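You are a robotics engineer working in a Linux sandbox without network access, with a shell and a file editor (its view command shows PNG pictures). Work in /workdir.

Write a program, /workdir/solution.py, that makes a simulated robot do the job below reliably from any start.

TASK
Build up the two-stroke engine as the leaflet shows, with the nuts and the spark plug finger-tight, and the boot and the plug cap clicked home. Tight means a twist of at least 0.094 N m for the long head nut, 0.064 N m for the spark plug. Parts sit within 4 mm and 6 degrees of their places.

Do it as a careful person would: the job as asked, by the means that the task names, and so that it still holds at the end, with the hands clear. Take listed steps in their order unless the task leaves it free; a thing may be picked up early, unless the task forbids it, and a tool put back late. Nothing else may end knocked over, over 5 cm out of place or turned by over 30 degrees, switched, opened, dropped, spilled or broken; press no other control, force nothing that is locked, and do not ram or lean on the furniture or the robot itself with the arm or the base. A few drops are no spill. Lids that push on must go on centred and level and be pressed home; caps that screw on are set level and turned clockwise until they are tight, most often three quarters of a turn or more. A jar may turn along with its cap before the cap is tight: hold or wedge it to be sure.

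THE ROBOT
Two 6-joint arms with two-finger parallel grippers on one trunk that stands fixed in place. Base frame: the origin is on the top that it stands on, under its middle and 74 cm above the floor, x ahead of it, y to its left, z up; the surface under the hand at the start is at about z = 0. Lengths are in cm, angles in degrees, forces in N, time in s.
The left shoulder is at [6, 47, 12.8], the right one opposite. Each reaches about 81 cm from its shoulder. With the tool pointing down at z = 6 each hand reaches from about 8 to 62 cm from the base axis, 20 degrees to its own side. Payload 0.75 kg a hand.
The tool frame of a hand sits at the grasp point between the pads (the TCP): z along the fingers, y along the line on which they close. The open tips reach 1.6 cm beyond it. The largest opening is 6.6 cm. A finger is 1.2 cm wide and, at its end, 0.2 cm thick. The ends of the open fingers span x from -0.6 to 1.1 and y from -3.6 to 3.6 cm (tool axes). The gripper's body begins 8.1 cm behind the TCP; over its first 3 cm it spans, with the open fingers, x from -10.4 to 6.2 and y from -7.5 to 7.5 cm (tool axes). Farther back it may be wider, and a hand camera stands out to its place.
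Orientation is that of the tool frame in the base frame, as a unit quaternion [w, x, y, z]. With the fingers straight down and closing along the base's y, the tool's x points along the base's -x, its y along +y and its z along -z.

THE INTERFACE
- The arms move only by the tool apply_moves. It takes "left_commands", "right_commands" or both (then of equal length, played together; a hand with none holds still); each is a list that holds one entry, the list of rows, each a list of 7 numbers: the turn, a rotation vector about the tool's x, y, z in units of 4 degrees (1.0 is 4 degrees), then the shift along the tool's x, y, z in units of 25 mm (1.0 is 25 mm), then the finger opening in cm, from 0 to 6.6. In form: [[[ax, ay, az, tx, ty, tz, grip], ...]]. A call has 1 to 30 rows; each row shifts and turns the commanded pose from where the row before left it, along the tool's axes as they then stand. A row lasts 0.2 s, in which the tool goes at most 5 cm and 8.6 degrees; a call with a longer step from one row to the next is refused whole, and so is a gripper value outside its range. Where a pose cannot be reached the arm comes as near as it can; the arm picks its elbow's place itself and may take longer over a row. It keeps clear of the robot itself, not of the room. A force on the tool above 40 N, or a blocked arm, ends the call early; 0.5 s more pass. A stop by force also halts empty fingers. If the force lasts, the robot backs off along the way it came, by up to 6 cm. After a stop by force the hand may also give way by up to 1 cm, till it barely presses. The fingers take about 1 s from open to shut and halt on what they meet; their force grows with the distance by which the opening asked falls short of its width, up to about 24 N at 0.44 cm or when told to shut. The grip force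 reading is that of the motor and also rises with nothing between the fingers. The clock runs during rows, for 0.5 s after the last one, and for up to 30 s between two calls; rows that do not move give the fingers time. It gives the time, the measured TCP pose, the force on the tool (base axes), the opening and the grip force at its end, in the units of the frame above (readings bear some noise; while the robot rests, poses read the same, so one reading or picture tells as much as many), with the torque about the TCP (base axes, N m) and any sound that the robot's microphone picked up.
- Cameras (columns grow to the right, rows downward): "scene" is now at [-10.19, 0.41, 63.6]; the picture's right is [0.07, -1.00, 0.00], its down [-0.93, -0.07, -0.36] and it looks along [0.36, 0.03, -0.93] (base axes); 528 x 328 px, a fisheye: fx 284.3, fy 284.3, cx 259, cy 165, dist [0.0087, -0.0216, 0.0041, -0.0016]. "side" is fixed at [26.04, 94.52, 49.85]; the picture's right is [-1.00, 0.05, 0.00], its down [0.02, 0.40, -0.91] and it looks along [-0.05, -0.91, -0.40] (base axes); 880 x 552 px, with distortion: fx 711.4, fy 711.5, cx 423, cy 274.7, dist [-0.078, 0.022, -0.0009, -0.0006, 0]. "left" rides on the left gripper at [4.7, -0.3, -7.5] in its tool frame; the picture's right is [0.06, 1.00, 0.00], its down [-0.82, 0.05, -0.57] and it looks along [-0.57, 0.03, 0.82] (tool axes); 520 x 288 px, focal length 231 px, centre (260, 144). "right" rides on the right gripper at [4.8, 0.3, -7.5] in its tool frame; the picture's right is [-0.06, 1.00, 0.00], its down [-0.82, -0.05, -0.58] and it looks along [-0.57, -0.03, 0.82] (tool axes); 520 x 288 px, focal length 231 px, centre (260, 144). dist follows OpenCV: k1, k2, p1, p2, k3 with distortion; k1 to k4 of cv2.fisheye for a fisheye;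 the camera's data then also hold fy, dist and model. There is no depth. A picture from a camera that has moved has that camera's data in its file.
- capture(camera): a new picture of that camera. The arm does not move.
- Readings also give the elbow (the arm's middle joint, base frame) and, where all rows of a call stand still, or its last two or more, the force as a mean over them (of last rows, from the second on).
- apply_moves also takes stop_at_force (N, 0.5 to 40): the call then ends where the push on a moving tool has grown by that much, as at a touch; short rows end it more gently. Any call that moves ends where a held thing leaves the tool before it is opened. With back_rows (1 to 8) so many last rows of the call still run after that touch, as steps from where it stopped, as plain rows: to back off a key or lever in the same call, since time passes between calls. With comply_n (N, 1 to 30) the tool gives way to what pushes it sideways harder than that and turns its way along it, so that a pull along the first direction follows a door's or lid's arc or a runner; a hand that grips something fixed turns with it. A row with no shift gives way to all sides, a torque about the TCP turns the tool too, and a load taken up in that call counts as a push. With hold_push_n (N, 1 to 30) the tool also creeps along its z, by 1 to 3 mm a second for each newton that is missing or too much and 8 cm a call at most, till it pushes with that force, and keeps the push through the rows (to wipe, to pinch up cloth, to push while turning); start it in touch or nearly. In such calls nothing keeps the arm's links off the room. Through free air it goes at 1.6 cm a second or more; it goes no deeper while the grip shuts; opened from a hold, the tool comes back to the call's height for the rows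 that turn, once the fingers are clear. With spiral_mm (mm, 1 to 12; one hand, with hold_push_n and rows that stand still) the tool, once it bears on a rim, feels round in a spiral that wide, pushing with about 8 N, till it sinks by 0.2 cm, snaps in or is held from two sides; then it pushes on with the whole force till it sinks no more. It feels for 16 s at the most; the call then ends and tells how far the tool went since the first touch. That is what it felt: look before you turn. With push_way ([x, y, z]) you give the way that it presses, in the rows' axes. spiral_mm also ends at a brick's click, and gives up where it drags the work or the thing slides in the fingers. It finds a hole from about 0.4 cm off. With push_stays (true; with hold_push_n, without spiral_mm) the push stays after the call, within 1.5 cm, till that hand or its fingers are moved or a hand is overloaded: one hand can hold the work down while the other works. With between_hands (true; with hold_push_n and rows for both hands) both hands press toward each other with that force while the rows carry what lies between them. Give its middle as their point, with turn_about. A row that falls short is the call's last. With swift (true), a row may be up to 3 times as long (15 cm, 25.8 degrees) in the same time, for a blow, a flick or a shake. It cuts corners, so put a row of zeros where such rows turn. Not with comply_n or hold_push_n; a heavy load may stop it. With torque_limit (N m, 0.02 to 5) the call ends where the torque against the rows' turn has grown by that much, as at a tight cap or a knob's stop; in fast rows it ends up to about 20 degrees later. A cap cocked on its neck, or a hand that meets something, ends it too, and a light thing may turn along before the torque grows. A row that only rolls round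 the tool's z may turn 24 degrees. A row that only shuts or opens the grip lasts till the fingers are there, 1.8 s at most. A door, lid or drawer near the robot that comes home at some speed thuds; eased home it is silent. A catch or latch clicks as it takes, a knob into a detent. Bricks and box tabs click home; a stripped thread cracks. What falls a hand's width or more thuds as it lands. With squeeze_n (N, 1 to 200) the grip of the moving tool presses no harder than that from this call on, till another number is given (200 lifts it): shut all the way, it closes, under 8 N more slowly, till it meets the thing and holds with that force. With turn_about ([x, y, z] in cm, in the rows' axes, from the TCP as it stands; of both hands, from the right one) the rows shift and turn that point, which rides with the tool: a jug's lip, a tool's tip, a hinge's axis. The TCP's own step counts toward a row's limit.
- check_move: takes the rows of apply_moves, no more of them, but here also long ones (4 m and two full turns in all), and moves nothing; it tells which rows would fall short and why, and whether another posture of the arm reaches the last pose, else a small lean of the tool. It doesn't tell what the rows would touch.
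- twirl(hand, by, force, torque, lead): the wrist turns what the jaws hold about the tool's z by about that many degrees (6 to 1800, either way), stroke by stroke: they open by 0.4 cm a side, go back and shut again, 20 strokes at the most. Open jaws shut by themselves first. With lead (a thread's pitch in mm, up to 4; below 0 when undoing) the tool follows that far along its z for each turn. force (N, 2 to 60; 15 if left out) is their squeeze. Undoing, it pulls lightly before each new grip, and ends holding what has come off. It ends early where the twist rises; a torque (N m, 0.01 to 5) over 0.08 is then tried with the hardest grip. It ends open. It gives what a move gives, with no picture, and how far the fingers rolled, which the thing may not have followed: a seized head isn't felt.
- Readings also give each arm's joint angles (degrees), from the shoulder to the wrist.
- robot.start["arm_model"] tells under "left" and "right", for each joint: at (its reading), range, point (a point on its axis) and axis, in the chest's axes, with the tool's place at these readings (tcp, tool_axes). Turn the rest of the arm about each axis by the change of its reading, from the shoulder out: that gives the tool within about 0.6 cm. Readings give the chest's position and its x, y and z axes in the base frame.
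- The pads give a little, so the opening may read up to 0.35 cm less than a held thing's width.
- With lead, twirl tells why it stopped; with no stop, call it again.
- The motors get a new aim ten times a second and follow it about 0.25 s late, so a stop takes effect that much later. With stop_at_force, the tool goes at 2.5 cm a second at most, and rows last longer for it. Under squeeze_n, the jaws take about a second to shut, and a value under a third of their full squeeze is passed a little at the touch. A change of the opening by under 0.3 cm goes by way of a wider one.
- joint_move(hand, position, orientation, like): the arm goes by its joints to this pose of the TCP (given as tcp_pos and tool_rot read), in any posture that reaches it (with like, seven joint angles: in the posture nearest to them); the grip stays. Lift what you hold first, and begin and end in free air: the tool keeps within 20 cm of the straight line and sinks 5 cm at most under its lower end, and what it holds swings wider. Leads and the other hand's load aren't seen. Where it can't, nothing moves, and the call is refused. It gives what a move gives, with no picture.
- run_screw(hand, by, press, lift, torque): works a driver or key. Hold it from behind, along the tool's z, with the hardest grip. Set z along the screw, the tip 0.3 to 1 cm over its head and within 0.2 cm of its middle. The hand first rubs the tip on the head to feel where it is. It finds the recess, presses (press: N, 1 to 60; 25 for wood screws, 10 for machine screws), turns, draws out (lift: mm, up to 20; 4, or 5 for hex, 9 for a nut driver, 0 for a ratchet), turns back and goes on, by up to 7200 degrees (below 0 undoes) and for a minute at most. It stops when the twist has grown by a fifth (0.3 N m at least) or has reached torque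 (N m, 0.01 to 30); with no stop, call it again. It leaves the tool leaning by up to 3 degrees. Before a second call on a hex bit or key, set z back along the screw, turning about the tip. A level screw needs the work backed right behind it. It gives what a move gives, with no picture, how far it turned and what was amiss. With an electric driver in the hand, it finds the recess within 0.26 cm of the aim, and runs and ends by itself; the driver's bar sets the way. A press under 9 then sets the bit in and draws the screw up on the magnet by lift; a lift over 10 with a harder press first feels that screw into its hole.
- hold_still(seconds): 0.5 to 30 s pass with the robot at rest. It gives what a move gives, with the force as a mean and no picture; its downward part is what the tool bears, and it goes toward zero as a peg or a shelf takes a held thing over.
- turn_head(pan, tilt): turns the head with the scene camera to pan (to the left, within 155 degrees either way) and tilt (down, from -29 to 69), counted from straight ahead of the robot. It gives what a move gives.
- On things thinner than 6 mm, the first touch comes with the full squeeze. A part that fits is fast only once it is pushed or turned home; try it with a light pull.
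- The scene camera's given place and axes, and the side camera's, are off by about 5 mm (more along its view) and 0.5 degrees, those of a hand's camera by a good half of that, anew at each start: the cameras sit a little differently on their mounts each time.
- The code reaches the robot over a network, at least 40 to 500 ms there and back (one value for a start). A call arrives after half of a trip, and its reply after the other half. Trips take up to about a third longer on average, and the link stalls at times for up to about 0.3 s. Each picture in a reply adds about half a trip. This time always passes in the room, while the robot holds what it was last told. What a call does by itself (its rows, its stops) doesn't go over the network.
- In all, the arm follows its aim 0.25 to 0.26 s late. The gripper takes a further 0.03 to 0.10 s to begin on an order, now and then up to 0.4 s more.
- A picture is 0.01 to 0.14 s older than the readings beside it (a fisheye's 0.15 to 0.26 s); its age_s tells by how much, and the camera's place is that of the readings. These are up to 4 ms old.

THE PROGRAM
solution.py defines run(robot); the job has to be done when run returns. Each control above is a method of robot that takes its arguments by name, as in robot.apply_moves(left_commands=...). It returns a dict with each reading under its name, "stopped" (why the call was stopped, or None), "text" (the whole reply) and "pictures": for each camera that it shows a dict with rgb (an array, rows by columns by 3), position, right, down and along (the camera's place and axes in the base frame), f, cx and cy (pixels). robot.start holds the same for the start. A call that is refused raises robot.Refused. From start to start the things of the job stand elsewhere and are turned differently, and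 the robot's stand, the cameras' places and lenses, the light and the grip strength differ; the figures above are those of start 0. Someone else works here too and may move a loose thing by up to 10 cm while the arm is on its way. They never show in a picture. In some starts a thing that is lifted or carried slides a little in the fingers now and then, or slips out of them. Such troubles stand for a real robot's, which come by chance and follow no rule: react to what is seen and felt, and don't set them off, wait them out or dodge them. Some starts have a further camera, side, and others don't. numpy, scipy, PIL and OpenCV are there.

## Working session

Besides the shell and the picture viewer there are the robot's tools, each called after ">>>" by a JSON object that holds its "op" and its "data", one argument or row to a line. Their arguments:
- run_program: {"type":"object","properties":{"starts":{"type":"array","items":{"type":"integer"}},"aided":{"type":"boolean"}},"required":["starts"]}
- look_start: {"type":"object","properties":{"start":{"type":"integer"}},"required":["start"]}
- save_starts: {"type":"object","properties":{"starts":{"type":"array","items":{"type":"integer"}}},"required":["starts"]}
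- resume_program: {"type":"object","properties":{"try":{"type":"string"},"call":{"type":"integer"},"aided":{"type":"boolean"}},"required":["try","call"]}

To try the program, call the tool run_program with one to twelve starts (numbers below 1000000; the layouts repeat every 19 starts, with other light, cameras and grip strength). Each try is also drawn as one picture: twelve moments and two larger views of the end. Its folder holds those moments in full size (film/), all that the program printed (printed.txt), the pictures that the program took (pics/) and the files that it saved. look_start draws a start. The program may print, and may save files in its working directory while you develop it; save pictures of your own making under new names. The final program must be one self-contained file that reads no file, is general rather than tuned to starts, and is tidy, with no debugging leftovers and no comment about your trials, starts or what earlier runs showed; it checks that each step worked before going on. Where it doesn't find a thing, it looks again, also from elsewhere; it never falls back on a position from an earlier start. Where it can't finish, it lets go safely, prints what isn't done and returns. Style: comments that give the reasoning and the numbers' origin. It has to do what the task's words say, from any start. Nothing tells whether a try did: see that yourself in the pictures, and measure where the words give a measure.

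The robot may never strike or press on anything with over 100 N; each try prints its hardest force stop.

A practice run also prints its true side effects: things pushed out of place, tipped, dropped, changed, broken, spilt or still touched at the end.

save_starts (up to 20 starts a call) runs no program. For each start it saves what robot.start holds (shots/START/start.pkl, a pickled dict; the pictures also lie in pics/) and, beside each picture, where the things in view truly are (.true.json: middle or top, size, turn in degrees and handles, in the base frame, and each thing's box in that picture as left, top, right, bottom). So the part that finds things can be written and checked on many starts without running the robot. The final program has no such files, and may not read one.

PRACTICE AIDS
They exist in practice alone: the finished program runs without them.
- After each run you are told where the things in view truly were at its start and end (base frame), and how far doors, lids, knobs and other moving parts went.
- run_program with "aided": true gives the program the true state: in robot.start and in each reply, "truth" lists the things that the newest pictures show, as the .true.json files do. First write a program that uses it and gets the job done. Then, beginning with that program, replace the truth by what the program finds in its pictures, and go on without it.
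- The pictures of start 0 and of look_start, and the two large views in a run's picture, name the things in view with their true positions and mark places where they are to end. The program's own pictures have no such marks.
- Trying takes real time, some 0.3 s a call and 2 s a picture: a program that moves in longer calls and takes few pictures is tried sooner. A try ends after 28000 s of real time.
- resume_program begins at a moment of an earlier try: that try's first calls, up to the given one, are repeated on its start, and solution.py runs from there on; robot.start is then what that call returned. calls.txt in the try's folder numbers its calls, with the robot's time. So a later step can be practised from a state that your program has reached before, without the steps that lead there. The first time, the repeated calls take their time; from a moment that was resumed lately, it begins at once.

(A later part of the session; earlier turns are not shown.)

```bash
cd /workdir; cat src/i_hands.py
```

```text
# ======================================================================================
# Choosing a grip. It must do both where the part lies and at its seat; if none does, the
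# part is first set down in another way or place, and gripped anew.
# ======================================================================================

def grip_poses(height, closings, leans):
    """The tool in a part's frame, for each direction for the jaws to close in and each lean about it."""
    T = np.tile(pose(height * Z), (len(closings), len(leans), 1, 1))
    T[..., :3, :3] = about(Z, np.array(closings)[:, None] - 90) @ about(Y, np.array(leans)) @ DOWN
    return T.reshape(-1, 4, 4) @ pose(-PINCH)


def grips_on(part):
    """All grips on a part, and its width in each. On a round part one of them closes level."""
    level = bearing(np.cross(part.T[2, :3], Z))
    sets = [(grip_poses(height, np.array(closings) + level * (closings is ROUND), range(-180, 180, 5)), width)
            for height, width, closings in KINDS[part.name].grips]
    return np.vstack([grips for grips, _ in sets]), np.concatenate([np.full(len(grips), width) for grips, width in sets])


def backed(T, distance):
    """The tool drawn back half upward and half along its fingers."""
    T = np.array(T)
    T[..., :3, 3] += distance * unit(Z - T[..., :3, 2])
    return T


def draw_back(arm, distance=3):
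    """Take the open fingers off the part between them."""
    arm.line(arm.within_reach(backed(arm.tool(), distance)), 0.8, push=down(0))


def screwed(T, axis, degrees):
    """T turned clockwise about the vertical through the point axis."""
    return pose(axis, turn(-degrees * Z)) @ pose(-axis) @ T


def tips_lift(scene, T):
    """How far the tool must be raised for the closed fingertips to stay 2 mm over the mat or table."""
    tips = np.array([(x, y, 1.6) for x in (-0.11, 0.87) for y in (-0.5, 0.5)]) @ np.swapaxes(T[..., :3, :3], -1, -2)
    tips = tips + T[..., None, :3, 3]
    return np.maximum(scene.floor(tips) + 0.2 - tips[..., 2], 0).max(-1)


class Site:
    """Poses that a part may have at its seat or else on the table, and what it costs each arm to hold it
    in each of them by each grip. At first only reach counts; check() adds what the hand would come near."""

    def __init__(self, scene, rooms, part, poses, grips, widths, seated=False):
        self.rooms, self.part, self.poses, self.seated, kind = rooms, part, poses, seated, KINDS[part.name]
        upward = np.einsum("ni,gij->ngj", poses[:, 2, :3], grips[:, :3, :3])
        usable = (upward[..., 2] < (0.2 if seated else -0.4)) & (np.abs(upward[..., 1]) < 0.4)
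        n, g = np.nonzero(usable)
        # With a round part many pairs of pose and grip come to the same; they share one entry.
        marks = ((poses[n] @ grips[g]).reshape(-1, 16) @ scene.rng.normal(size=16)).round(10)
        _, first, entries = np.unique(marks, return_index=True, return_inverse=True)
        self.entry = np.full(usable.shape, -1)
        self.entry[n, g], n, g = entries, n[first], g[first]
        tools, upward, self.widths = poses[n] @ grips[g], upward[n, g], widths[g]
        if seated:
            # The camera looks along the part's axis at a lean of 29 degrees, which shows best where it
            # is sideways. A slim part should be seen a little from the side, too, to show its tilt.
            lean = np.degrees(np.arctan2(upward[:, 0], -upward[:, 2]))
            cost = np.abs(np.abs(lean - 29) - (15 if part.shape.slim else 4)) / 12
            cost += (np.maximum(np.abs(lean) - 60, 0) + np.maximum(np.abs(lean - 29) - 50, 0)) / 5
            low = raised(tools, kind.let_go)
            self.way = [low, backed(low, 3), raised(tools, kind.entry + 1.5), raised(tools, (kind.entry + kind.let_go) / 2)]
            self.way += [screwed(low, poses[0, :3, 3], share * FIRST_TURN) for share in (0.4, 0.75, 1.1) if kind.pitch]
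        else:
            lift = tips_lift(scene, tools)
            tools[:, 2, 3] += lift
            over_floor = (tools[:, 2, :3] @ HAND_CORNERS[:, :3].T - HAND_CORNERS[:, 3]).min(1) + tools[:, 2, 3] - scene.floor(tools[:, :3, 3])
            cost = np.where((lift < 0.56) & (over_floor > -0.1), 5 * lift + 8 * (lift > 0.3) + 6 * np.abs(upward[:, 1]), np.inf)
            self.way = [tools, backed(tools, 1), backed(tools, 3), backed(tools, 6), raised(tools, 5)]
        # After a mishap chance has a say, so that the next try is a different one.
        self.cost = np.full((2, len(tools) + 1), np.inf)
        for costs, arm in zip(self.cost, scene.arms):
            q = np.array([arm.joints(way) for way in self.way])
            spare = leeway(q).min(0) * (np.ptp(q, axis=0).max(-1) < 90)
            costs[:-1] = np.where(spare > 0.5, cost + 8 / np.clip(spare, 0.5, 20) + scene.mishaps * scene.rng.random(len(tools)), np.inf)
        self.openings = {}

    def costs(self, n=slice(None)):
        """By arm, pose and grip."""
        return self.cost[:, self.entry[n]]

    def check(self, a, n, g):
        """Add the cost of the narrowest gap for one arm, pose and grip. Returns the whole cost."""
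        k, room = self.entry[n, g], self.rooms[a]
        if (a, k) not in self.openings:
            tools = np.array([way[k] for way in self.way])
            q = room.arm.joints(tools)

            def gap(opening, slim):
                hand = hand_at(opening)
                own = [self.part.shape.tree.query(place(inv(self.poses[n]) @ T, hand[:, :3]), distance_upper_bound=1.2)[0] - slim * hand[:, 3]
                       for T in ([raised(tools[0], -KINDS[self.part.name].let_go)] if self.seated else tools[:3])]
                # The part itself and its seat are known more exactly than the rest.
                return round(min(np.min(own) + 0.3, room.clearance(q, opening, enough=0.6, slim=slim).min() + 0.2 * self.seated, 0.6), 1)
            openings = np.unique(np.minimum(self.widths[k] + np.array((0.8, 1.3) if self.seated else (0.7, 1.2, 2.4)), WIDE))
            # In a tight spot the hand may do with less than its usual allowance, at a price.
            for slim, price in ((1, 0), (0.4, 10)):
                widest, self.openings[a, k] = max((gap(opening, slim), opening) for opening in openings)
                if widest > 0.05:
                    break
            self.cost[a, k] += price + 8 * (0.6 - widest) if widest > 0.05 else np.inf
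        return self.cost[a, k]

    def opening(self, a, n, g):
        return self.openings[a, self.entry[n, g]]


def resting_places(scene, room, part):
    """Poses in which the part lies firmly on level, free spots, and a cost for how easily each tips."""
    (p, free), foot = table_points(scene, 2.0), min(part.shape.radius + 1, 5)
    free &= np.ptp([scene.floor(p + d) for d in foot * np.array([X, -X, Y, -Y])], axis=0) == 0
    gaps = room.tree.query(p + Z)[0] * free * (np.abs(p[:, :2] - (30, 0)) < (18, 48)).all(1)
    order = np.argsort(3 * scene.rng.random(len(p)) - np.minimum(gaps, foot + 8))
    spots = thinned(p[order[gaps[order] > foot]] * (1, 1, 0), 18)[:9]
    # Of the sides that look the same, the one that is away from the hand comes to lie below.
    below, turns = part.value[2, :3] if part.hand else -part.T[2, :3], KINDS[part.name].turns
    ways = [(min((R @ turn(yaw * Z) for yaw in (ROUND if turns is HEX else turns)), key=lambda R: R[2] @ below), tip)
            for R, tip in ways_to_lie(part.name) if (tip > 7 or part.shape.slim and abs(R[2, 2]) < 0.2) and R[2, 2] > -0.9]
    options = [(lying(scene, part.shape, turn(yaw * Z) @ R, at), 20 / tip) for R, tip in ways for yaw in range(0, 360, 30) for at in spots]
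    options = [(T, cost) for T, cost in options if room.tree.query(place(T, part.shape.skin(1.0)))[0].min() > 1.2]
    return np.reshape([T for T, _ in options], (-1, 4, 4)), np.array([cost for _, cost in options])


@dataclass
class Move:
    arm: Arm
    grip: np.ndarray    # the tool in the part's frame
    width: float
    goal: np.ndarray    # the part's pose at the end
    final: bool         # whether that is its seat
    take: float         # the jaws' openings before and after
    leave: float


def plan_move(scene, part, seat, regrip=False):
    """The best next move for a part that lies somewhere or is held. With regrip it is to be set down."""
    kind, rooms = KINDS[part.name], [Room(scene, arm, [part], True) for arm in scene.arms]
    site = functools.partial(Site, scene, rooms, part)
    ends = np.array([spun(seat, yaw) for yaw in (ROUND if kind.pitch else kind.turns)])
    grips, widths = (inv(part.value)[None], np.array([part.hand.width])) if part.hand else grips_on(part)
    here = None if part.hand else site(part.T[None], grips, widths)
    holding = np.where([arm is part.hand for arm in scene.arms], 0, np.inf)[:, None, None]

    def cheapest(there, after, check_after):
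        """The cost and move from here to there. after() gives what each pose costs from there on, and
        check_after checks this for one pose. Only what looks cheapest so far gets checked."""
        best, patience = (np.inf, None), 600
        while patience > 0:
            total = (here.costs() if here else holding) + there.costs() + after()[:, None]
            a, n, g = np.unravel_index(total.argmin(), total.shape)
            if total[a, n, g] >= best[0] - 0.4:
                break
            cost = here.check(a, 0, g) if here else 0
            cost += there.check(a, n, g) if cost < np.inf else 0
            cost += check_after(n) if cost < np.inf else 0
            if cost < best[0]:
                best = cost, Move(scene.arms[a], grips[g], widths[g], there.poses[n], there.seated,
                                  here and here.opening(a, 0, g), there.opening(a, n, g))
            patience -= 8 if best[1] else 1
        return best
    end = site(ends, grips, widths, True)
    options = [] if regrip else [cheapest(end, lambda: np.zeros(len(ends)), lambda n: 0)]
    poses, unsteady = resting_places(scene, rooms[0], part) if regrip or options[0][0] > 12 else ((), ())
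    if len(poses):
        stage = again = site(poses, grips, widths)
        if part.hand:
            again, end = site(poses, *grips_on(part)), site(ends, *grips_on(part), True)
        # Where even the next grip would not reach the seat, it is best to get the part more upright.
        detour = 30 + np.degrees(np.arccos(poses[:, 2, 2].clip(-1, 1))) / 6

        def after():
            return np.minimum((again.costs() + end.costs().min(1, keepdims=True)).min((0, 2)), detour) + unsteady + 6

        def check_after(n):
            for _ in range(12):
                finish = end.costs()
                second = again.costs(n) + finish.min(1)
                a, g = np.unravel_index(second.argmin(), second.shape)
                cost = again.check(a, n, g) + end.check(a, finish[a, :, g].argmin(), g) if second[a, g] < detour[n] else np.inf
                if cost < second[a, g] + 3 or second[a, g] >= detour[n]:
                    break
            return min(cost, detour[n]) + unsteady[n] + 6
        options.append(cheapest(stage, after, check_after))
    move = min(options, key=lambda option: option[0], default=(0, None))[1]
    if move is None:
        raise Trouble("no grip can be found")
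    say('plan',part.name,move.arm.side,np.array([o[0] for o in options]),'lean %.0f'%np.degrees(np.arctan2(move.grip[2,0],-move.grip[2,2])),'final',move.final,np.array([move.take or 0,move.leave]),'' if move.final else (move.goal[:3,3],round(angle(move.goal[:3,2],Z))))
    return move


# ======================================================================================
# Picking a part up and setting it down.
# ======================================================================================

def approach(scene, part, move):
    """Bring the open hand close over the part, looking twice. False if the part turns out to lie
    differently, so that the grip must be chosen anew."""
    arm, planned = move.arm, part.T @ move.grip
    arm.grip = move.take
    scene.go(arm, backed(planned, 6))
    for last in (False, True):
        q = arm.q
        # From so close a part shows 45 % or more of its outline, and an empty place under 30 %.
        view = make_out(scene, arm, part, spread(0.6, 3, 0.1, 10), 0.15 if part.made_sure else 0.35)
        if view is None:
            scene.things.remove(part)
            raise Trouble("it is not where it was")
        if part.name == "nut" and last:
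            right_way_round(view, part)
        change = offset(part.T @ move.grip, planned)
        if travel(q, arm.q) > 1 or length(change[:3]) > 0.6 or length(change[3:]) > 7:
            part.made_sure = True
            return False
        if not last:
            arm.line(backed(part.T @ move.grip, 2), 1.2)
    return True


def pick(scene, part, move, height):
    """Close the hand that stands over the part on it, and lift it by height."""
    arm, T = move.arm, part.T @ move.grip
    T, part.made_sure = raised(T, tips_lift(scene, T)), False
    arm.line(raised(T, 0.3), 0.7)
    arm.settle(T, PINCH, (0.08, 0.08, 0.06 if part.shape.high[2] < 1 else 0.12, 1, 1, 1))
    if place(part.T, part.shape.points)[:, 2].max() < scene.floor(part.middle) + 0.6:
        # A flat part on the table can only be had with the fingertips on the table.
        arm.line(raised(T, -0.4), 0.3, push=down(1))
    arm.grip = 0
    arm.send([arm.aim] * 3)
    say('  width',arm.width,arm.reply[arm.side+'_grasp_force'],'of',move.width,arm.gap(T,PINCH))
    # The pads give by up to 0.35 cm.
    if not -0.4 < arm.width - move.width < 0.25:
        raise Trouble(f"the jaws closed to {arm.width} cm")
    # The jaws have centred the part and turned it square to the pads.
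    held = inv(arm.tool()) @ part.T
    pinch = held @ move.grip @ pose(PINCH)
    held = pose(pinch[:3, 3] * (1, 0, 1), swing(pinch[:3, 1], Y)) @ pose(-pinch[:3, 3]) @ held
    if part.name == "reed block" and abs(part.T[2, 2]) > 0.9 and (arm.width > 4.39) != (move.width > 4.39):
        # Standing, it hides its wedge, and only the flange's sides of 4.3 and 4.5 cm tell which way it runs.
        say('  quarter turn')
        held = spun(held, 90)
    part.reset(held, pivoted(np.diag([0.08, 0.03, 0.08, 0.8, 1.5, 0.8]) ** 2, PINCH - held[:3, 3]))
    part.hand, part.clicked, part.hung, arm.load = arm, False, None, part
    arm.line(raised(arm.tool(), height), 0.8)
    watch(scene, part)


def watch(scene, part):
    """Look at the held part, which tells whether it has slid in the fingers. Returns its score."""
    if part.hand.width < 0.4:
        raise Trouble("it has slipped out")
    score = scene.look(part.hand).scores[part]
    say('  in hand',round(score,2),part.middle,round(angle(part.T[:3,2],Z),1),tru(part),'w',part.hand.width)
    return score


def let_go(scene, part, T, doubt, opening):
    """Ease off, open the jaws and draw back. The part is expected to end at T."""
    arm = part.hand
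    arm.follow([arm.q], push=down(0))
    arm.load, arm.grip, part.hand = None, opening, None
    part.reset(T, pivoted(doubt, T[:3, :3] @ part.shape.middle))
    arm.follow([arm.q], push=down(0))
    draw_back(arm)


def set_down(scene, part, move):
    """Put the held part on the table, pressing just enough to be sure that it is there."""
    arm = part.hand

    def tool(height):
        T = move.goal @ inv(part.value)
        return raised(T, tips_lift(scene, T) + height)
    scene.go(arm, tool(4), 3)
    watch(scene, part)
    arm.line(tool(0.6), 0.7)
    arm.settle(tool(0.5), PINCH, (0.4, 0.4, 0.2, 1, 1, 3), 3)
    arm.line(tool(-0.25), 0.25, push=down(1))
    let_go(scene, part, pose((part.T - move.goal)[:3, 3] * (1, 1, 0)) @ move.goal, spread(0.2, 2, 0.1, 3), move.leave)
    v=scene.look(arm, {part: pivoted(spread(0.5, 3, 0.2, 8), part.T[:3, :3] @ part.shape.middle)})
    say('  set down',round(v.scores[part],2),part.middle,round(angle(part.T[:3,2],Z),1),tru(part,4))


def over_seat(part, seat):
    return length((part.T - seat)[:2, 3]) < 2.5 and (part.T - seat)[2, 3] > -1.5


def fetch(scene, part, seat, regrip):
    """Get the part into a hand by a grip that will do at its seat. Returns that last move."""
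    if part.name == "nut" and not part.hand and abs(part.T[2, 2]) < 0.7:
        look_into(scene, part)
    if part.name == "barrel" and not part.hand:
        find_stub(scene, part)
    for _ in range(12):
        regrip = regrip and part.hand is not None
        move = plan_move(scene, part, seat, regrip)
        if part.hand and move.final:
            return move
        if part.hand:
            set_down(scene, part, move)
        elif approach(scene, part, move):
            # A part that sits badly at its seat has to come off the studs again.
            pick(scene, part, move, max((seat - part.T)[2, 3] + KINDS[part.name].entry + 1.5, 1) if over_seat(part, seat) else 5)
    raise Trouble("it cannot be got into a useful grip")
```

```bash
cd /workdir; cat src/j_mating.py
```

```text
# ======================================================================================
# Building a part in. The holes leave under a millimetre of play, about as much as the hand
# misses by, so a part is offered gently, and offered again if it does not go in.
# ======================================================================================

FIRST_TURN = 40    # degrees that a thread is started by before the hand lets go


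class Mating:
    """Brings a held part onto its seat. seat() gives that pose, which gets better with each look."""

    def __init__(self, scene, part, seat, move):
        self.scene, self.part, self.arm, self.kind = scene, part, part.hand, KINDS[part.name]
        self.seat, self.turn, self.opening = seat, inv(seat()) @ move.goal, move.leave
        self.aside = np.zeros(6)
        self.tolerance = np.array([self.kind.play / 2] * 2 + [0.12, 0.8, 0.8, 0.5 if len(self.kind.turns) < 3 else 4])

    def tool(self, height):
        return nudged(raised(self.seat() @ self.turn, height), self.aside) @ inv(self.part.value)

    def height(self):
        return (self.part.T - self.seat())[2, 3]

    def aim(self, height, failures):
        """Hold the part just over height. After two failures the aim spirals out from the middle, and from
        the first on it goes to and fro along the line of sight, where the part's place is least sure."""
        radius, sight = 0.035 * max(failures - 1, 0), unit(self.part.middle - self.arm.camera()[:3, 3])
        self.aside = radius * np.r_[turn(137.5 * failures * Z)[:, 0], 0, 0, 4 * (-1) ** failures]
        self.aside[:2] += 0.13 * (0, 1, -1, 2, -2, 0, 3, -3)[failures % 8] * sight[:2] * (self.part.shape.radius < SMALL)
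        e=self.arm.settle(self.tool(height + 0.3), self.part.value[:3, 3], self.tolerance)
        say('  aim',failures,-e)

    def dip(self, height, push):
        """A short way down, by as few joints as will do."""
        self.arm.step(self.tool(height), self.part.value[:3, 3], self.tolerance * (1, 1, 2, 1.5, 1.5, 1.5), push=down(push))
        # Nothing can hold it up over its entry. If it seems so, it has slid down in the fingers unseen.
        excess = self.height() - self.kind.entry
        if excess > 0.15 and self.part.shape.radius < SMALL:
            say('  slid unseen',excess)
            self.part.value = inv(self.arm.tool()) @ raised(self.part.T, -excess)

    def lift_off(self, height, failures):
        self.arm.line(self.tool(height + 0.4), 0.5, push=down(0))
        if failures % 2 == 0 or self.kind.pitch:
            self.part.loosen(spread(0.03, 1))
            watch(self.scene, self.part)

    def lower(self):
        """Down to where the part is let go; wherever it is held up on the way, it is offered anew."""
        kind, level, held_up, failures = self.kind, self.kind.entry, True, 0
        while failures < 14:
            if held_up:
                self.aim(level, failures)
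            # The arm presses with about 8 N for each cm that it falls short, so it goes in short stages.
            bottom = max(level - (0.5 if held_up else 1.7), kind.let_go)
            for push in (0, min(2 + failures / 2, 8)):
                if held_up:
                    self.dip(bottom, push)
                else:
                    self.arm.line(self.tool(bottom), 0.5, push=down(push))
                say('  lower',round(bottom,2),push,offset(self.part.T,self.seat()@self.turn))
                if self.height() < bottom + 0.2:
                    break
            level, held_up = min(self.height(), kind.entry), self.height() >= bottom + 0.2
            # If it keeps stopping just short, that is the seat and the height is misjudged.
            if self.part.clicked or level < kind.let_go + min(0.2 + 0.1 * failures, 0.5, (kind.entry - kind.let_go) / 2.5):
                return
            if held_up:
                failures += 1
                self.lift_off(level, failures)
            else:
                self.aside = np.zeros(6)
        raise Trouble("it does not go on")

    def click(self):
        """Press ever harder till the click is heard; that takes 3 to 10 N."""
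        for push in (4, 7, 10, 14, 18):
            if not self.part.clicked:
                self.arm.line(self.tool(min(self.height(), 0.1) - 0.3), 0.5, push=down(push))
                say('  press',push,offset(self.part.T,self.seat()@self.turn),self.part.clicked)
        if not self.part.clicked:
            raise Trouble("it does not click home")

    def start_thread(self):
        """Set the part on, turn it a little, and try with a light pull whether the thread has caught."""
        arm, kind = self.arm, self.kind
        for failures in range(8):
            self.aim(kind.entry, failures)
            self.dip(kind.let_go - 0.15, 0)
            say('  set on',offset(self.part.T,self.seat()@self.turn))
            if self.height() < kind.let_go + 0.5:
                turns = np.linspace(0, FIRST_TURN, 9)[1:]
                arm.follow(arm.joints([screwed(arm.tool(), self.part.T[:3, 3], a) for a in turns]), push=down(4))
                before = self.height()
                arm.line(raised(arm.tool(), 0.5), 0.25, push=down(0))
                say('  pulled',round(before,2),round(self.height()-before,2))
                if self.height() < before + 0.13:    # a thread gives by half a millimetre at most
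                    self.part.turned = FIRST_TURN
                    return
            self.lift_off(kind.entry, failures)
        raise Trouble("its thread does not catch")

    def run(self):
        scene, part, kind = self.scene, self.part, self.kind
        scene.go(self.arm, self.tool(kind.entry + 1.5), 3)
        score = watch(scene, part)
        self.arm.line(self.tool(kind.entry + 0.5), 0.5)
        part.loosen(spread(0.02, 0.3))
        # Dark steel shows little of its outline against the engine's fins.
        if max(score, watch(scene, part)) < (0.12 if kind.pitch else 0.25):
            raise Trouble("how it lies in the fingers cannot be made out")
        if kind.pitch:
            self.start_thread()
            T = raised(spun(self.seat(), bearing((inv(self.seat()) @ part.T)[:, 0])), kind.let_go)
        else:
            self.lower()
            T = self.seat() @ self.turn
        if kind.clicks:
            self.click()
        part.built_in = True
        let_go(scene, part, T, spread(0.06, 0.5, 0.05, 1), self.opening)


def check_seated(scene, arm, part, seat):
    """See that a part sits at its seat, within three quarters of the task's 4 mm and 6 degrees."""
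    kind = KINDS[part.name]
    slack, over = spread(0.15, 3, 0.4, 15 if kind.pitch else 2), kind.let_go * bool(kind.pitch)

    def sits():
        gap = inv(seat()) @ part.T
        askew = min(abs((bearing(gap[:, 0]) - yaw + 180) % 360 - 180) for yaw in kind.turns) * (len(kind.turns) < 3)
        say('  seated',gap[:3,3],round(angle(gap[:3,2],Z),1),round(askew,1),tru(part))
        return length(gap[:2, 3]) < 0.3 and gap[2, 3] < over + 0.3 and max(angle(gap[:3, 2], Z), askew) < 4.5
    view = make_out(scene, arm, part, slack, 0.3)
    # A gasket that hangs on the studs is taken down by the next part; a click or a thread is proof enough.
    if not ("gasket" in part.name and (arm or view) or part.clicked or part.turned):
        if view is None:
            scene.things.remove(part)
            raise Trouble("it is not at its seat")
        if part.name == "barrel":
            find_stub(scene, part)
        if not sits():
            make_out(scene, None, part, slack, 0.3, [view])    # one view can mislead
        if kind.clicks or not sits():
            part.built_in = False
            raise Trouble("it does not sit right")
    say('  ok',sits())
    # It cannot be below its seat; if it seems so, its distance is misjudged.
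    part.value = raised(part.T, max((seat() - part.T)[2, 3], 0))


def plan_strokes(scene, part, height, opening):
    """The arm and lean that can turn a part furthest at a stroke, with the jaws at that height and
    opening, and the directions of the jaws at that stroke's start and end."""
    closings, best = np.arange(0, -360, -5), (0, None)

    def longest(fine, smooth):
        runs = [(next(n for n in range(73) if n == 72 or not fine[(i + n) % 72] or n and not smooth[(i + n) % 72]), i) for i in range(72)]
        return max(runs)

    def merit(count, lean):
        return (5 * count - 5) // 60 * 60 + 200 - 2.5 * abs(lean) + count / 10 + 20 * scene.mishaps * luck if count > 18 else 0
    rooms = [Room(scene, arm, [part], True) for arm in scene.arms]
    for lean, room in itertools.product((0, -8, 8, -15, 15, -22, 22, -30, 30, -40, 40), rooms):
        square, luck = pose(part.T[:3, 3]) @ grip_poses(height, closings, [lean]), scene.rng.random()
        tools = room.arm.within_reach(square)
        q = room.arm.joints(tools)
        # The pads toe in by 6 degrees, so up to that much askew it is still their tips that pinch.
        fine = (leeway(q) > 1) & (length((tools - square)[:, :3, 2]) < np.radians(5.5))
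        smooth = np.abs(q - np.roll(q, 1, 0)).max(1) < 25
        if merit(longest(fine, smooth)[0], lean) > best[0]:
            fine &= room.clearance(q, opening, enough=0.5) > 0.05
            count, i = longest(fine, smooth)
            if merit(count, lean) > best[0]:
                best = merit(count, lean), (room.arm, lean, closings[i], closings[i] - 5 * count + 5)
    if best[1] is None:
        raise Trouble("no arm can turn it")
    return best[1]


class Turning:
    """Turns a nut or the plug clockwise on its thread. While they turn, the jaws open by up to spare."""

    def __init__(self, scene, part, seat, grip, spare):
        self.scene, self.part, self.seat, self.kind = scene, part, seat, KINDS[part.name]
        self.height, self.width, closings = grip
        self.arm, self.lean, self.first, self.last = plan_strokes(scene, part, self.height, self.width + spare)
        self.opening = self.width + max(spare, 0.8)
        self.same = 5 if closings is ROUND else 60    # degrees between like grips
        self.at = self.first - (self.first - bearing(part.T[:, 0]) - 30) % self.same    # the jaws' direction
        self.clear = part.shape.high[2] - self.height + 1.3    # the way back till the fingertips are over the part
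        say('screw',part.name,self.arm.side,self.lean,self.first,self.last,self.at)

    def tools(self, closings):
        over = self.kind.let_go * max(1 - self.part.turned / self.kind.thread, 0)
        return self.arm.within_reach(pose(self.seat()[:3, 3] + over * Z) @ grip_poses(self.height, closings, [self.lean]))

    def take_hold(self):
        scene, arm, part = self.scene, self.arm, self.part
        arm.grip = self.opening
        scene.go(arm, arm.within_reach(backed(self.tools([self.at])[0], self.clear)))
        scene.look(arm, {part: None})
        arm.line(raised(self.tools([self.at])[0], 0.2), 0.7)
        arm.settle(self.tools([self.at])[0], PINCH, np.array([0.08, 0.08, 0.15, 1, 1, 3]), 2)
        arm.jaws(0)
        say('  hold',arm.width,arm.gap(self.tools([self.at])[0],PINCH))
        if arm.width < self.width - 0.4:
            if part.turned <= FIRST_TURN:
                scene.things.remove(part)    # it never got onto its thread
            raise Trouble("the jaws find nothing to turn")

    def release(self):
        self.arm.follow([self.arm.q], push=down(0))
        self.arm.jaws(self.opening)
        draw_back(self.arm, self.clear)

    def sweep(self, end, step, grip, push, **options):
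        """Work the jaws, then turn them to the direction end by step degrees a row."""
        arm = self.arm
        path = arm.joints(self.tools(np.linspace(self.at, end, 2 + int(abs(end - self.at) / step))[1:]))
        ways, arm.grip = np.sign(np.diff(path, axis=0, prepend=[arm.q])), grip
        return arm.send([arm.aim] + [q + arm.lead(q, way, down(push)) for q, way in zip(path, ways)], swift=True, **options)

    def stroke(self, degrees, step, grip):
        """Turn the part on by up to so many degrees. False if the twist stopped it."""
        free = self.sweep(max(self.at - degrees, self.last), step, grip, 3, torque_limit=1.4 * self.kind.tight)
        moved = (self.at - bearing(self.arm.tool()[:, 1]) + 15) % 360 - 15
        self.at, self.part.turned, self.part.value = self.at - moved, self.part.turned + moved, spun(self.part.T, -moved)
        say('  turn',grip>0,free,round(moved),round(self.part.turned),'w',self.arm.width,'T',np.array(self.arm.reply[self.arm.side+'_ft_torque']),tru(self.part))
        return free

    def run_down(self):
        """Quick strokes till nearly home, in a grip so light that it would slip before it did harm."""
        pace, free = 21 - 0.4 * abs(self.lean), True
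        self.take_hold()
        while free and self.part.turned < self.kind.thread - 80:
            if self.at - self.last < 30:
                start = self.at + (self.first + 2 - self.at) // self.same * self.same
                self.sweep(start, 1.2 * pace, self.opening, 0)
                self.at = start
            free = self.stroke(self.kind.thread - 40 - self.part.turned, pace, self.width - 0.3)
        self.release()

    def tighten(self):
        """Short, slow strokes in the full grip, as far as the wrist can turn. True once it is tight: either
        the twist stops two strokes in a row, or the hexagon's corners pry the jaws apart. That takes the
        squeeze (20 N or more) times the hexagon's side (0.7 cm or more), which is over what the task asks."""
        self.take_hold()
        stops, narrowest, tight = 0, self.arm.width, False
        while not tight and self.at - self.last > 5:
            stops = 0 if self.stroke(20, 2 if stops else 3.5, 0) else stops + 1
            narrowest = min(narrowest, self.arm.width)
            tight = stops > 1 or self.arm.width > max(narrowest + 0.09, self.width + 0.06)
        self.release()
        return tight


def screw_home(scene, part, seat):
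    """Turn a nut or the plug till it is tight."""
    kind, tight = KINDS[part.name], False
    most = max(kind.thread, part.turned) + 720
    while not tight:
        if part.turned > most:
            raise Trouble("it does not get tight")
        if part.turned < kind.thread - 120:
            Turning(scene, part, seat, kind.grips[0], 1.4).run_down()
        turning = Turning(scene, part, seat, kind.hexagon, 0.25)
        tight = turning.tighten()
    part.reset(spun(seat(), bearing((inv(seat()) @ part.T)[:, 0])), spread(0.06, 0.5, 0.05, 8))
    # Tight after too few turns may mean a crossed thread, and then the part stands too high.
    early = part.turned < 0.75 * kind.thread
    seen = make_out(scene, turning.arm, part, spread(0.1, 2, 0.3, 15), 0.3 if early else -1)
    say('  tight',round(part.turned),(part.T-seat())[:3,3],tru(part))
    if early and (seen is None or (part.T - seat())[2, 3] > 0.3):
        raise Trouble("it is stuck before it is home")
```

```bash
cd /workdir; cat src/k_run.py src/c_things.py
```

```text
# ======================================================================================
# The job, in the leaflet's order.
# ======================================================================================

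STEPS = ([(name, (0, 0)) for name in ("reed block", "boot", "green gasket", "barrel", "copper gasket", "head")]
         + [(name, stud) for name in ("washer", "nut") for stud in STUDS] + [("spark plug", (0, 0)), ("plug cap", (0, 0))])


def recover(scene, part, seat):
    """After a mishap, find out whether the part is still held, and draw the working hand clear."""
    scene.mishaps += 1
    reply = scene.robot.hold_still(seconds=1)
    for arm in scene.arms:
        arm.note(reply)
        if arm.load and arm.width < 0.4:
            # What slips out over its seat has most likely slid down onto it.
            T, part.built_in = part.T, over_seat(part, seat())
            arm.load = part.hand = None
            part.reset(spun(seat(), bearing(T[:, 0])) if part.built_in else T, spread(0.1, 1, 0.1, 3))
            if not part.built_in:
                scene.things.remove(part)
        if arm.load and part.clicked:
            part.built_in = True
            let_go(scene, part, spun(seat(), bearing(part.T[:, 0])), spread(0.06, 0.5, 0.05, 1), arm.width + 1)
        elif arm.load:
            way_out = (seat() - part.T)[2, 3] + KINDS[part.name].entry + 1.5 if over_seat(part, seat()) else 6 - part.middle[2]
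            arm.line(raised(arm.tool(), max(way_out, 0)), 0.5, push=down(0))
        elif not scene.parked(arm):
            arm.jaws(max(arm.width + 1.2, arm.grip))
            if Room(scene, arm).clearance(arm.q[None], arm.grip)[0] < 1.5:
                draw_back(arm)


def build_in(scene, name, stud):
    """One step of the leaflet, tried up to eight times."""
    kind, part, scene.mishaps = KINDS[name], None, 0
    base = next(t for t in scene.things if t.name == kind.on)

    def seat():
        # Nothing on the engine is tilted, so only the place is taken from the part below.
        return pose(place(base.T, np.add(kind.seat, (*stud, 0))), scene.crankcase.T[:3, :3])
    for attempt in range(8):
        try:
            # A part that lies on the table and has failed twice may have been misread, so it is sought afresh.
            afresh = attempt > 0 and attempt % 2 == 0
            if afresh and name in SCATTERED and part in scene.things and not part.hand and not over_seat(part, seat()):
                scene.things.remove(part)
            if part not in scene.things:
                if not loose_parts(scene, name):
                    seek(scene, name, part and part.middle)
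                part = loose_parts(scene, name)[0]
            arm = None
            if not part.built_in:
                # A fresh grip often helps, but flat parts are hard to get off the table again.
                move = fetch(scene, part, seat(), afresh and part.shape.high[2] > 1)
                arm = move.arm
                Mating(scene, part, seat, move).run()
            check_seated(scene, arm, part, seat)
            if kind.pitch:
                screw_home(scene, part, seat)
            return
        except Exception as trouble:    # also a refused call or a fit that breaks down: another try may do
            print(f"{name}: {trouble}")
            mishap(trouble)
            with contextlib.suppress(Trouble, scene.robot.Refused):
                recover(scene, part, seat)
    raise Trouble(f"the {name} could not be built in")


def clear_away(scene):
    """Set down whatever is still held, and take the hands out of the way."""
    for arm in sorted(scene.arms, key=scene.parked):
        with contextlib.suppress(Trouble, scene.robot.Refused):
            if arm.load:
                set_down(scene, arm.load, plan_move(scene, arm.load, scene.crankcase.T, regrip=True))
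            scene.park(arm)


def run(robot):
    scene, steps = Scene(robot), list(STEPS)
    try:
        take_stock(scene)
        while steps:
            build_in(scene, *steps[0])
            del steps[0]
        print("The engine is built up.")
    except (Trouble, robot.Refused) as trouble:
        print(f"Stopped, because {trouble}. Not built in: {', '.join(name for name, _ in steps)}.")
    if scene.crankcase:
        clear_away(scene)


# ======================================================================================
# The things, measured from close pictures. A part's frame has its origin under its middle and
# the base frame's axes when the part sits in its place; the engine's is on the table under the bore.
# ======================================================================================

STUDS = [(2.1, 2.5), (-2.1, -2.5), (2.1, -2.5), (-2.1, 2.5)]    # crosswise, the order for the nuts
MAT_LOW, MAT_HIGH = np.array([-12, -38, 0]), np.array([14, 38, 0.9])
DECK, STUD_TOP, INLET = 11.2, 22.05, (0, 8.4, 8.57)
PEGS = (-17.5, -22.5, -27.5, -32.5)


def crankcase():
    case = dict(paint="grey", axis=0, sides=32)
    solids = [box(-6.5, 6.5, -11, 11, 0.9, 1.58, "blue"), box(-2.94, 2.94, -3.5, 3.5, 8, DECK, "grey"),
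              rod(4.44, -3.55, 3.55, at=(0, 6.16), **case), rod(3.82, -5.52, -3.68, at=(0, 6.16), **case),
              rod(2.86, -3.2, 3.2, at=(-7.18, 4.96), **case), rod(1.91, 12.37, 15.9, "grey", sides=32),
              rod(2.07, DECK - 0.1, DECK + 0.01, "grey", sides=32),
              rod(0.8, DECK, 12.4, "grey", edged=False), rod(1.2, 3.5, 5.6, at=(0, 6.16), edged=False, **case)]
    # The inlet block is four walls round the pocket's floor.
    solids += [box(x0, x1, y0, y1, 1.58, top, "grey") for x0, x1, y0, y1, top in (
        (-2.36, 2.36, 3, 7.08, INLET[2]), (-2.36, 2.36, 9.73, 10.77, INLET[2]), (-1.53, 1.53, 7.08, 9.73, 5.9),
        (-2.36, -1.53, 7.08, 9.73, INLET[2]), (1.53, 2.36, 7.08, 9.73, INLET[2]))]
    solids += [rod(0.28, DECK, STUD_TOP, "grey", at, sides=16) for at in STUDS]
    solids += [rod(0.64, 1.58, 2.07, "grey", (x, y), sides=12) for x in (-5.2, 5.2) for y in (-9.7, 9.7)]
    return Shape(solids, 0.2)


def bench():
    """The mat, and on it the crankcase's stops and the wooden holders and pegs."""
    solids = [box(*np.c_[MAT_LOW, MAT_HIGH].flat, "mat"), rod(1.3, 0.9, 2.3, "wood", (6.5, -29), bores=[(6.5, -29, 0.7)]),
              rod(0.45, 0.9, 1.25, "wood", (6.5, -34.5), sides=12)]
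    for s in (-1, 1):
        solids += [box(6.62 * s, 8.07 * s, -5, 5, 0.9, 1.55, "wood"), box(-3.5, 3.5, 11.13 * s, 12.6 * s, 0.9, 1.55, "wood"),
                   box(-7.7, -4.3, 20 + 1.5 * s, 20 + 2.1 * s, 0.9, 3.4, "wood")]
        solids += [box(x - 1.05, x + 1.05, 30 + 2.4 * s, 30 + 3.2 * s, 0.9, 1.9, "wood") for x in (-6, 5.5)]
    for y in PEGS:
        solids += [rod(r, 0.9, top, "wood", (x, y), sides=12) for r, top, x in ((0.5, 1.8, -7.5), (0.24, 2.2, -7.5), (0.22, 1.25, -1.5))]
    return Shape(solids, 0.3)


def leaflet():
    """An A3 card that leans back by 30 degrees on its stand; its origin is at the lower edge."""
    face = [(x, y, z) for y in (-21.2, 21.2) for x, z in ((0, 0.18), (15.24, 26.3), (15.26, 26.29), (0.02, 0.17))]
    return Shape([Solid(face, "grey"), box(0.3, 17, -21.2, 21.2, 0, 0.2, "grey", edged=False),
                  Solid([(x, y, z) for y in (-21, 21) for x, z in ((0.5, 0.1), (17, 0.1), (13, 21))], "grey", edged=False)], 0.4)


def holes(bore, stud):
    return [(0, 0, bore)] + [(x, y, stud) for x, y in STUDS]


def barrel():
    def stub(r, y0, y1):
        return Solid([(x, y, z) for x, z in ring(r, 24, 0, 2.03) for y in (y0, y1)], "grey")
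    solids = [plate(5.8, 6.8, 0.6, 6.2, 6.6, "grey", bores=holes(2.02, 0.36)), plate(5.8, 6.8, 0.6, 0, 0.6, "grey"),
              stub(1.29, -3, -6.23), stub(1.53, -6.23, -6.8)]
    for i in range(6):
        fin = plate(5.8, 10.4, 0.9, 5.38 - 0.84 * i, 5.68 - 0.84 * i, "grey")
        # The three lower fins stop short of the exhaust stub.
        solids.append(fin if i < 3 else Solid(fin.points + np.outer(fin.points[:, 1] < 0, 1.8 * Y), "grey"))
    return Shape(solids + [box(-2.4, 2.4, -2.9, 2.9, 0.3, 6.15, "grey", edged=False)], 0.2)


def head():
    bores = holes(0.72, 0.37)
    solids = [plate(5.75, 10.35, 0.75, 0, 1.1, "grey"), rod(1.14, 1.1, 2.8, "grey", bores=bores[:1])]
    solids += [rod(0.8, 1.1, 2.8, "grey", bore[:2], bores=[bore]) for bore in bores[1:]]
    fins = [(-2.72, 2.72, y) for y in (1.35, 3.69, 4.34, 4.98)] + [(-1.4, 1.4, 2.5), (0.9, 2.72, 0.45), (-2.72, -0.9, 0.45)]
    return Shape(solids + [box(x0, x1, s * y - 0.12, s * y + 0.12, 1.1, 2.7, "grey") for x0, x1, y in fins for s in (-1, 1)], 0.2)


def reed():
    corners = list(itertools.product((-1, 1), repeat=2))
    wedge = [(1.36 * x, half * y, z) for x, y in corners for half, z in ((1.15, 2.45), (1.15, 1.83), (0.2, 0))]
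    flange = [((2.19 - bevel) * x, (2.29 - bevel) * y, z) for x, y in corners
              for bevel, z in ((0.14, 2.45), (0, 2.59), (0, 3.44), (0.14, 3.58))]
    return Shape([Solid(flange, "blue"), Solid(wedge, "blue"), lathe([(1.1, 3.58), (1.1, 4.64), (0.92, 4.8)], "blue"),
                  rod(0.79, 4.79, 4.805, "grey")], 0.15)


def boot():
    return Shape([rod(1.6, 0, 3.2, "grey", bores=[(0, 0, 1.15)]), rod(1.68, 0.38, 1.12, "grey", bores=[(0, 0, 1.6)])], 0.15)


def plug():
    return Shape([lathe([(0.56, 0), (0.65, 0.17), (0.65, 1.21)], "grey"), rod(0.94, 1.21, 1.4, "grey"), rod(0.765, 1.4, 1.755, "grey"),
                  rod(0.905, 1.755, 2.765, "grey", sides=6), rod(0.547, 2.765, 5.8, "grey"), rod(0.27, 5.8, 6.7, "grey")], 0.1)


def cap():
    dome = [(0.92 * np.cos(a), 4.35 + np.sin(a)) for a in np.radians([0, 25, 50, 75])]
    return Shape([lathe([(0.92, 0)] + dome, "red")], 0.1)


def finger(side):
    """A finger in the tool's frame with the jaws shut. Its pad toes in by 6 degrees, so that the
    tip pinches first. Only the long edges near the tip are sharp enough to fit."""
    def section(z):
        return [(x, side * y, z) for x in (-0.11 - 0.36 * (1.6 - z), 0.87 + 0.197 * (1.6 - z))
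                for y in (-0.018 + 0.1007 * (1.6 - z), 0.15 + 0.4515 * (1.6 - z))]
    shape = Shape([Solid(section(1.6) + section(-3.2), "grey"),
                   box(-2.6, 2.65, 0.4 * side, 2.9 * side, -6.2, -4.2, "grey", edged=False),
                   Solid(section(-3.1) + section(-4.5), "grey", edged=False)], 0.1)
    x, y, z = np.abs(shape.edge[:, 0] - 0.38), np.abs(shape.edge[:, 1]), shape.edge[:, 2]
    outer = y > 0.1 + 0.3 * (1.6 - z)
    shape.length = shape.length * (z > -2.2) * ((z > 1.55) | (x > 0.4) & (outer == (shape.edge[:, 0] > 0.38)))
    return shape


TABLE = np.array([33, 59])    # how far the table surely goes on from the engine
SMALL = 4.1    # the radius of a shape up to which its size in a picture tells little of its distance
CRANKCASE, BENCH, LEAFLET, FINGERS = crankcase(), bench(), leaflet(), {side: finger(side) for side in (-1, 1)}
HOLDERS = Shape(BENCH.solids[1:], 5)
SHAPES = {"reed block": reed(), "boot": boot(), "barrel": barrel(), "head": head(), "spark plug": plug(), "plug cap": cap(),
          "green gasket": Shape([plate(5.8, 7.0, 0.6, 0, 0.16, "green", bores=holes(2.12, 0.41))], 0.15),
          "copper gasket": Shape([plate(5.8, 6.6, 0.6, 0, 0.16, "copper", bores=holes(2.12, 0.41))], 0.15),
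          "washer": Shape([rod(0.745, 0, 0.28, "brass", sides=32, bores=[(0, 0, 0.34)])], 0.08),
          "nut": Shape([rod(0.735, 0, 2.2, "grey", sides=6, bores=[(0, 0, 0.32)]),
                        lathe([(0.735, 2.2), (0.66, 2.28)], "grey", sides=6)], 0.08)}
STUB = Shape(SHAPES["barrel"].solids[2:4], 0.2)
WEIGHTS = {"barrel": 4.0, "head": 2.0, "reed block": 0.4, "spark plug": 0.4}    # N; the others are slight
# Where the mat's holders would have the gaskets and the washers. The other parts lie anywhere;
# they are looked for from big to small, since a small shape fits into any big patch.
HELD_READY = [("green gasket", (-6, 30, 1.9)), ("copper gasket", (5.5, 30, 1.9))] + [("washer", (-7.5, y, 1.8)) for y in PEGS]
SCATTERED = ["barrel", "head", "reed block", "plug cap", "boot", "spark plug", "nut", "nut", "nut", "nut"]


@dataclass
class Kind:
    """How a part is gripped and built in."""
    on: str              # what it goes onto
    seat: tuple          # its origin there, in that thing's frame
    grips: list          # heights on its axis, each with its width and the directions for the jaws to close in
    turns: object        # the turns about its axis under which it looks the same
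    entry: float         # how far over its seat it first meets what it goes onto
    let_go: float        # how far over its seat it is let go, or sits before it is pressed or screwed
    play: float          # how far it may be off sideways as it enters
    clicks: bool = False
    pitch: float = 0
    tight: float = 0     # N m, as the task asks
    hexagon: tuple = ()  # the grip to tighten it by

    @property
    def thread(self):
        """The degrees that it takes to screw it home."""
        return 360 * self.let_go / self.pitch


ROUND, HEX, TWO_WAYS = range(0, 360, 15), range(0, 360, 60), (0, 180)
# The gaskets are let go early because the hand's body would meet the studs, the washers
# because the fingertips would meet the fins. Between the nuts the jaws can hardly open round the
# plug's hexagon, so it is carried and run down by its insulator.
KINDS = {
    "reed block": Kind("crankcase", (0, 8.4, 6.25), [(3.0, 4.3, TWO_WAYS), (3.0, 4.5, (90, 270))], TWO_WAYS, 2.35, 0.1, 0.15),
    "boot": Kind("reed block", (0, 0, 3.67), [(1.9, 3.2, ROUND)], ROUND, 0.95, 0.2, 0.1, clicks=True),
    "green gasket": Kind("crankcase", (0, 0, DECK), [(0.08, 5.8, TWO_WAYS)], TWO_WAYS, 10.85, 3, 0.11),
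    "barrel": Kind("crankcase", (0, 0, 11.37), [(5.3, 5.8, TWO_WAYS)], (0,), 10.65, 0, 0.07),
    "copper gasket": Kind("crankcase", (0, 0, 17.97), [(0.08, 5.8, TWO_WAYS)], TWO_WAYS, 4.05, 1, 0.11),
    "head": Kind("crankcase", (0, 0, 18.14), [(0.85, 5.75, TWO_WAYS)], TWO_WAYS, 3.85, 0, 0.07),
    "washer": Kind("crankcase", (0, 0, 20.95), [(0.14, 1.49, ROUND)], ROUND, 1.05, 0.5, 0.045),
    "nut": Kind("crankcase", (0, 0, 21.25), [(1.1, 1.29, range(30, 360, 60)), (1.1, 1.49, HEX)], HEX, 0.8, 0.6, 0.05,
                pitch=0.1, tight=0.094, hexagon=(1.1, 1.29, HEX)),
    "spark plug": Kind("head", (0, 0, 1.6), [(3.8, 1.08, ROUND)], HEX, 1.2, 0.5, 0.08,
                       pitch=0.125, tight=0.064, hexagon=(2.5, 1.57, HEX)),
    "plug cap": Kind("spark plug", (0, 0, 2.91), [(3.0, 1.84, ROUND)], ROUND, 3.8, 0.2, 0.08, clicks=True)}
```

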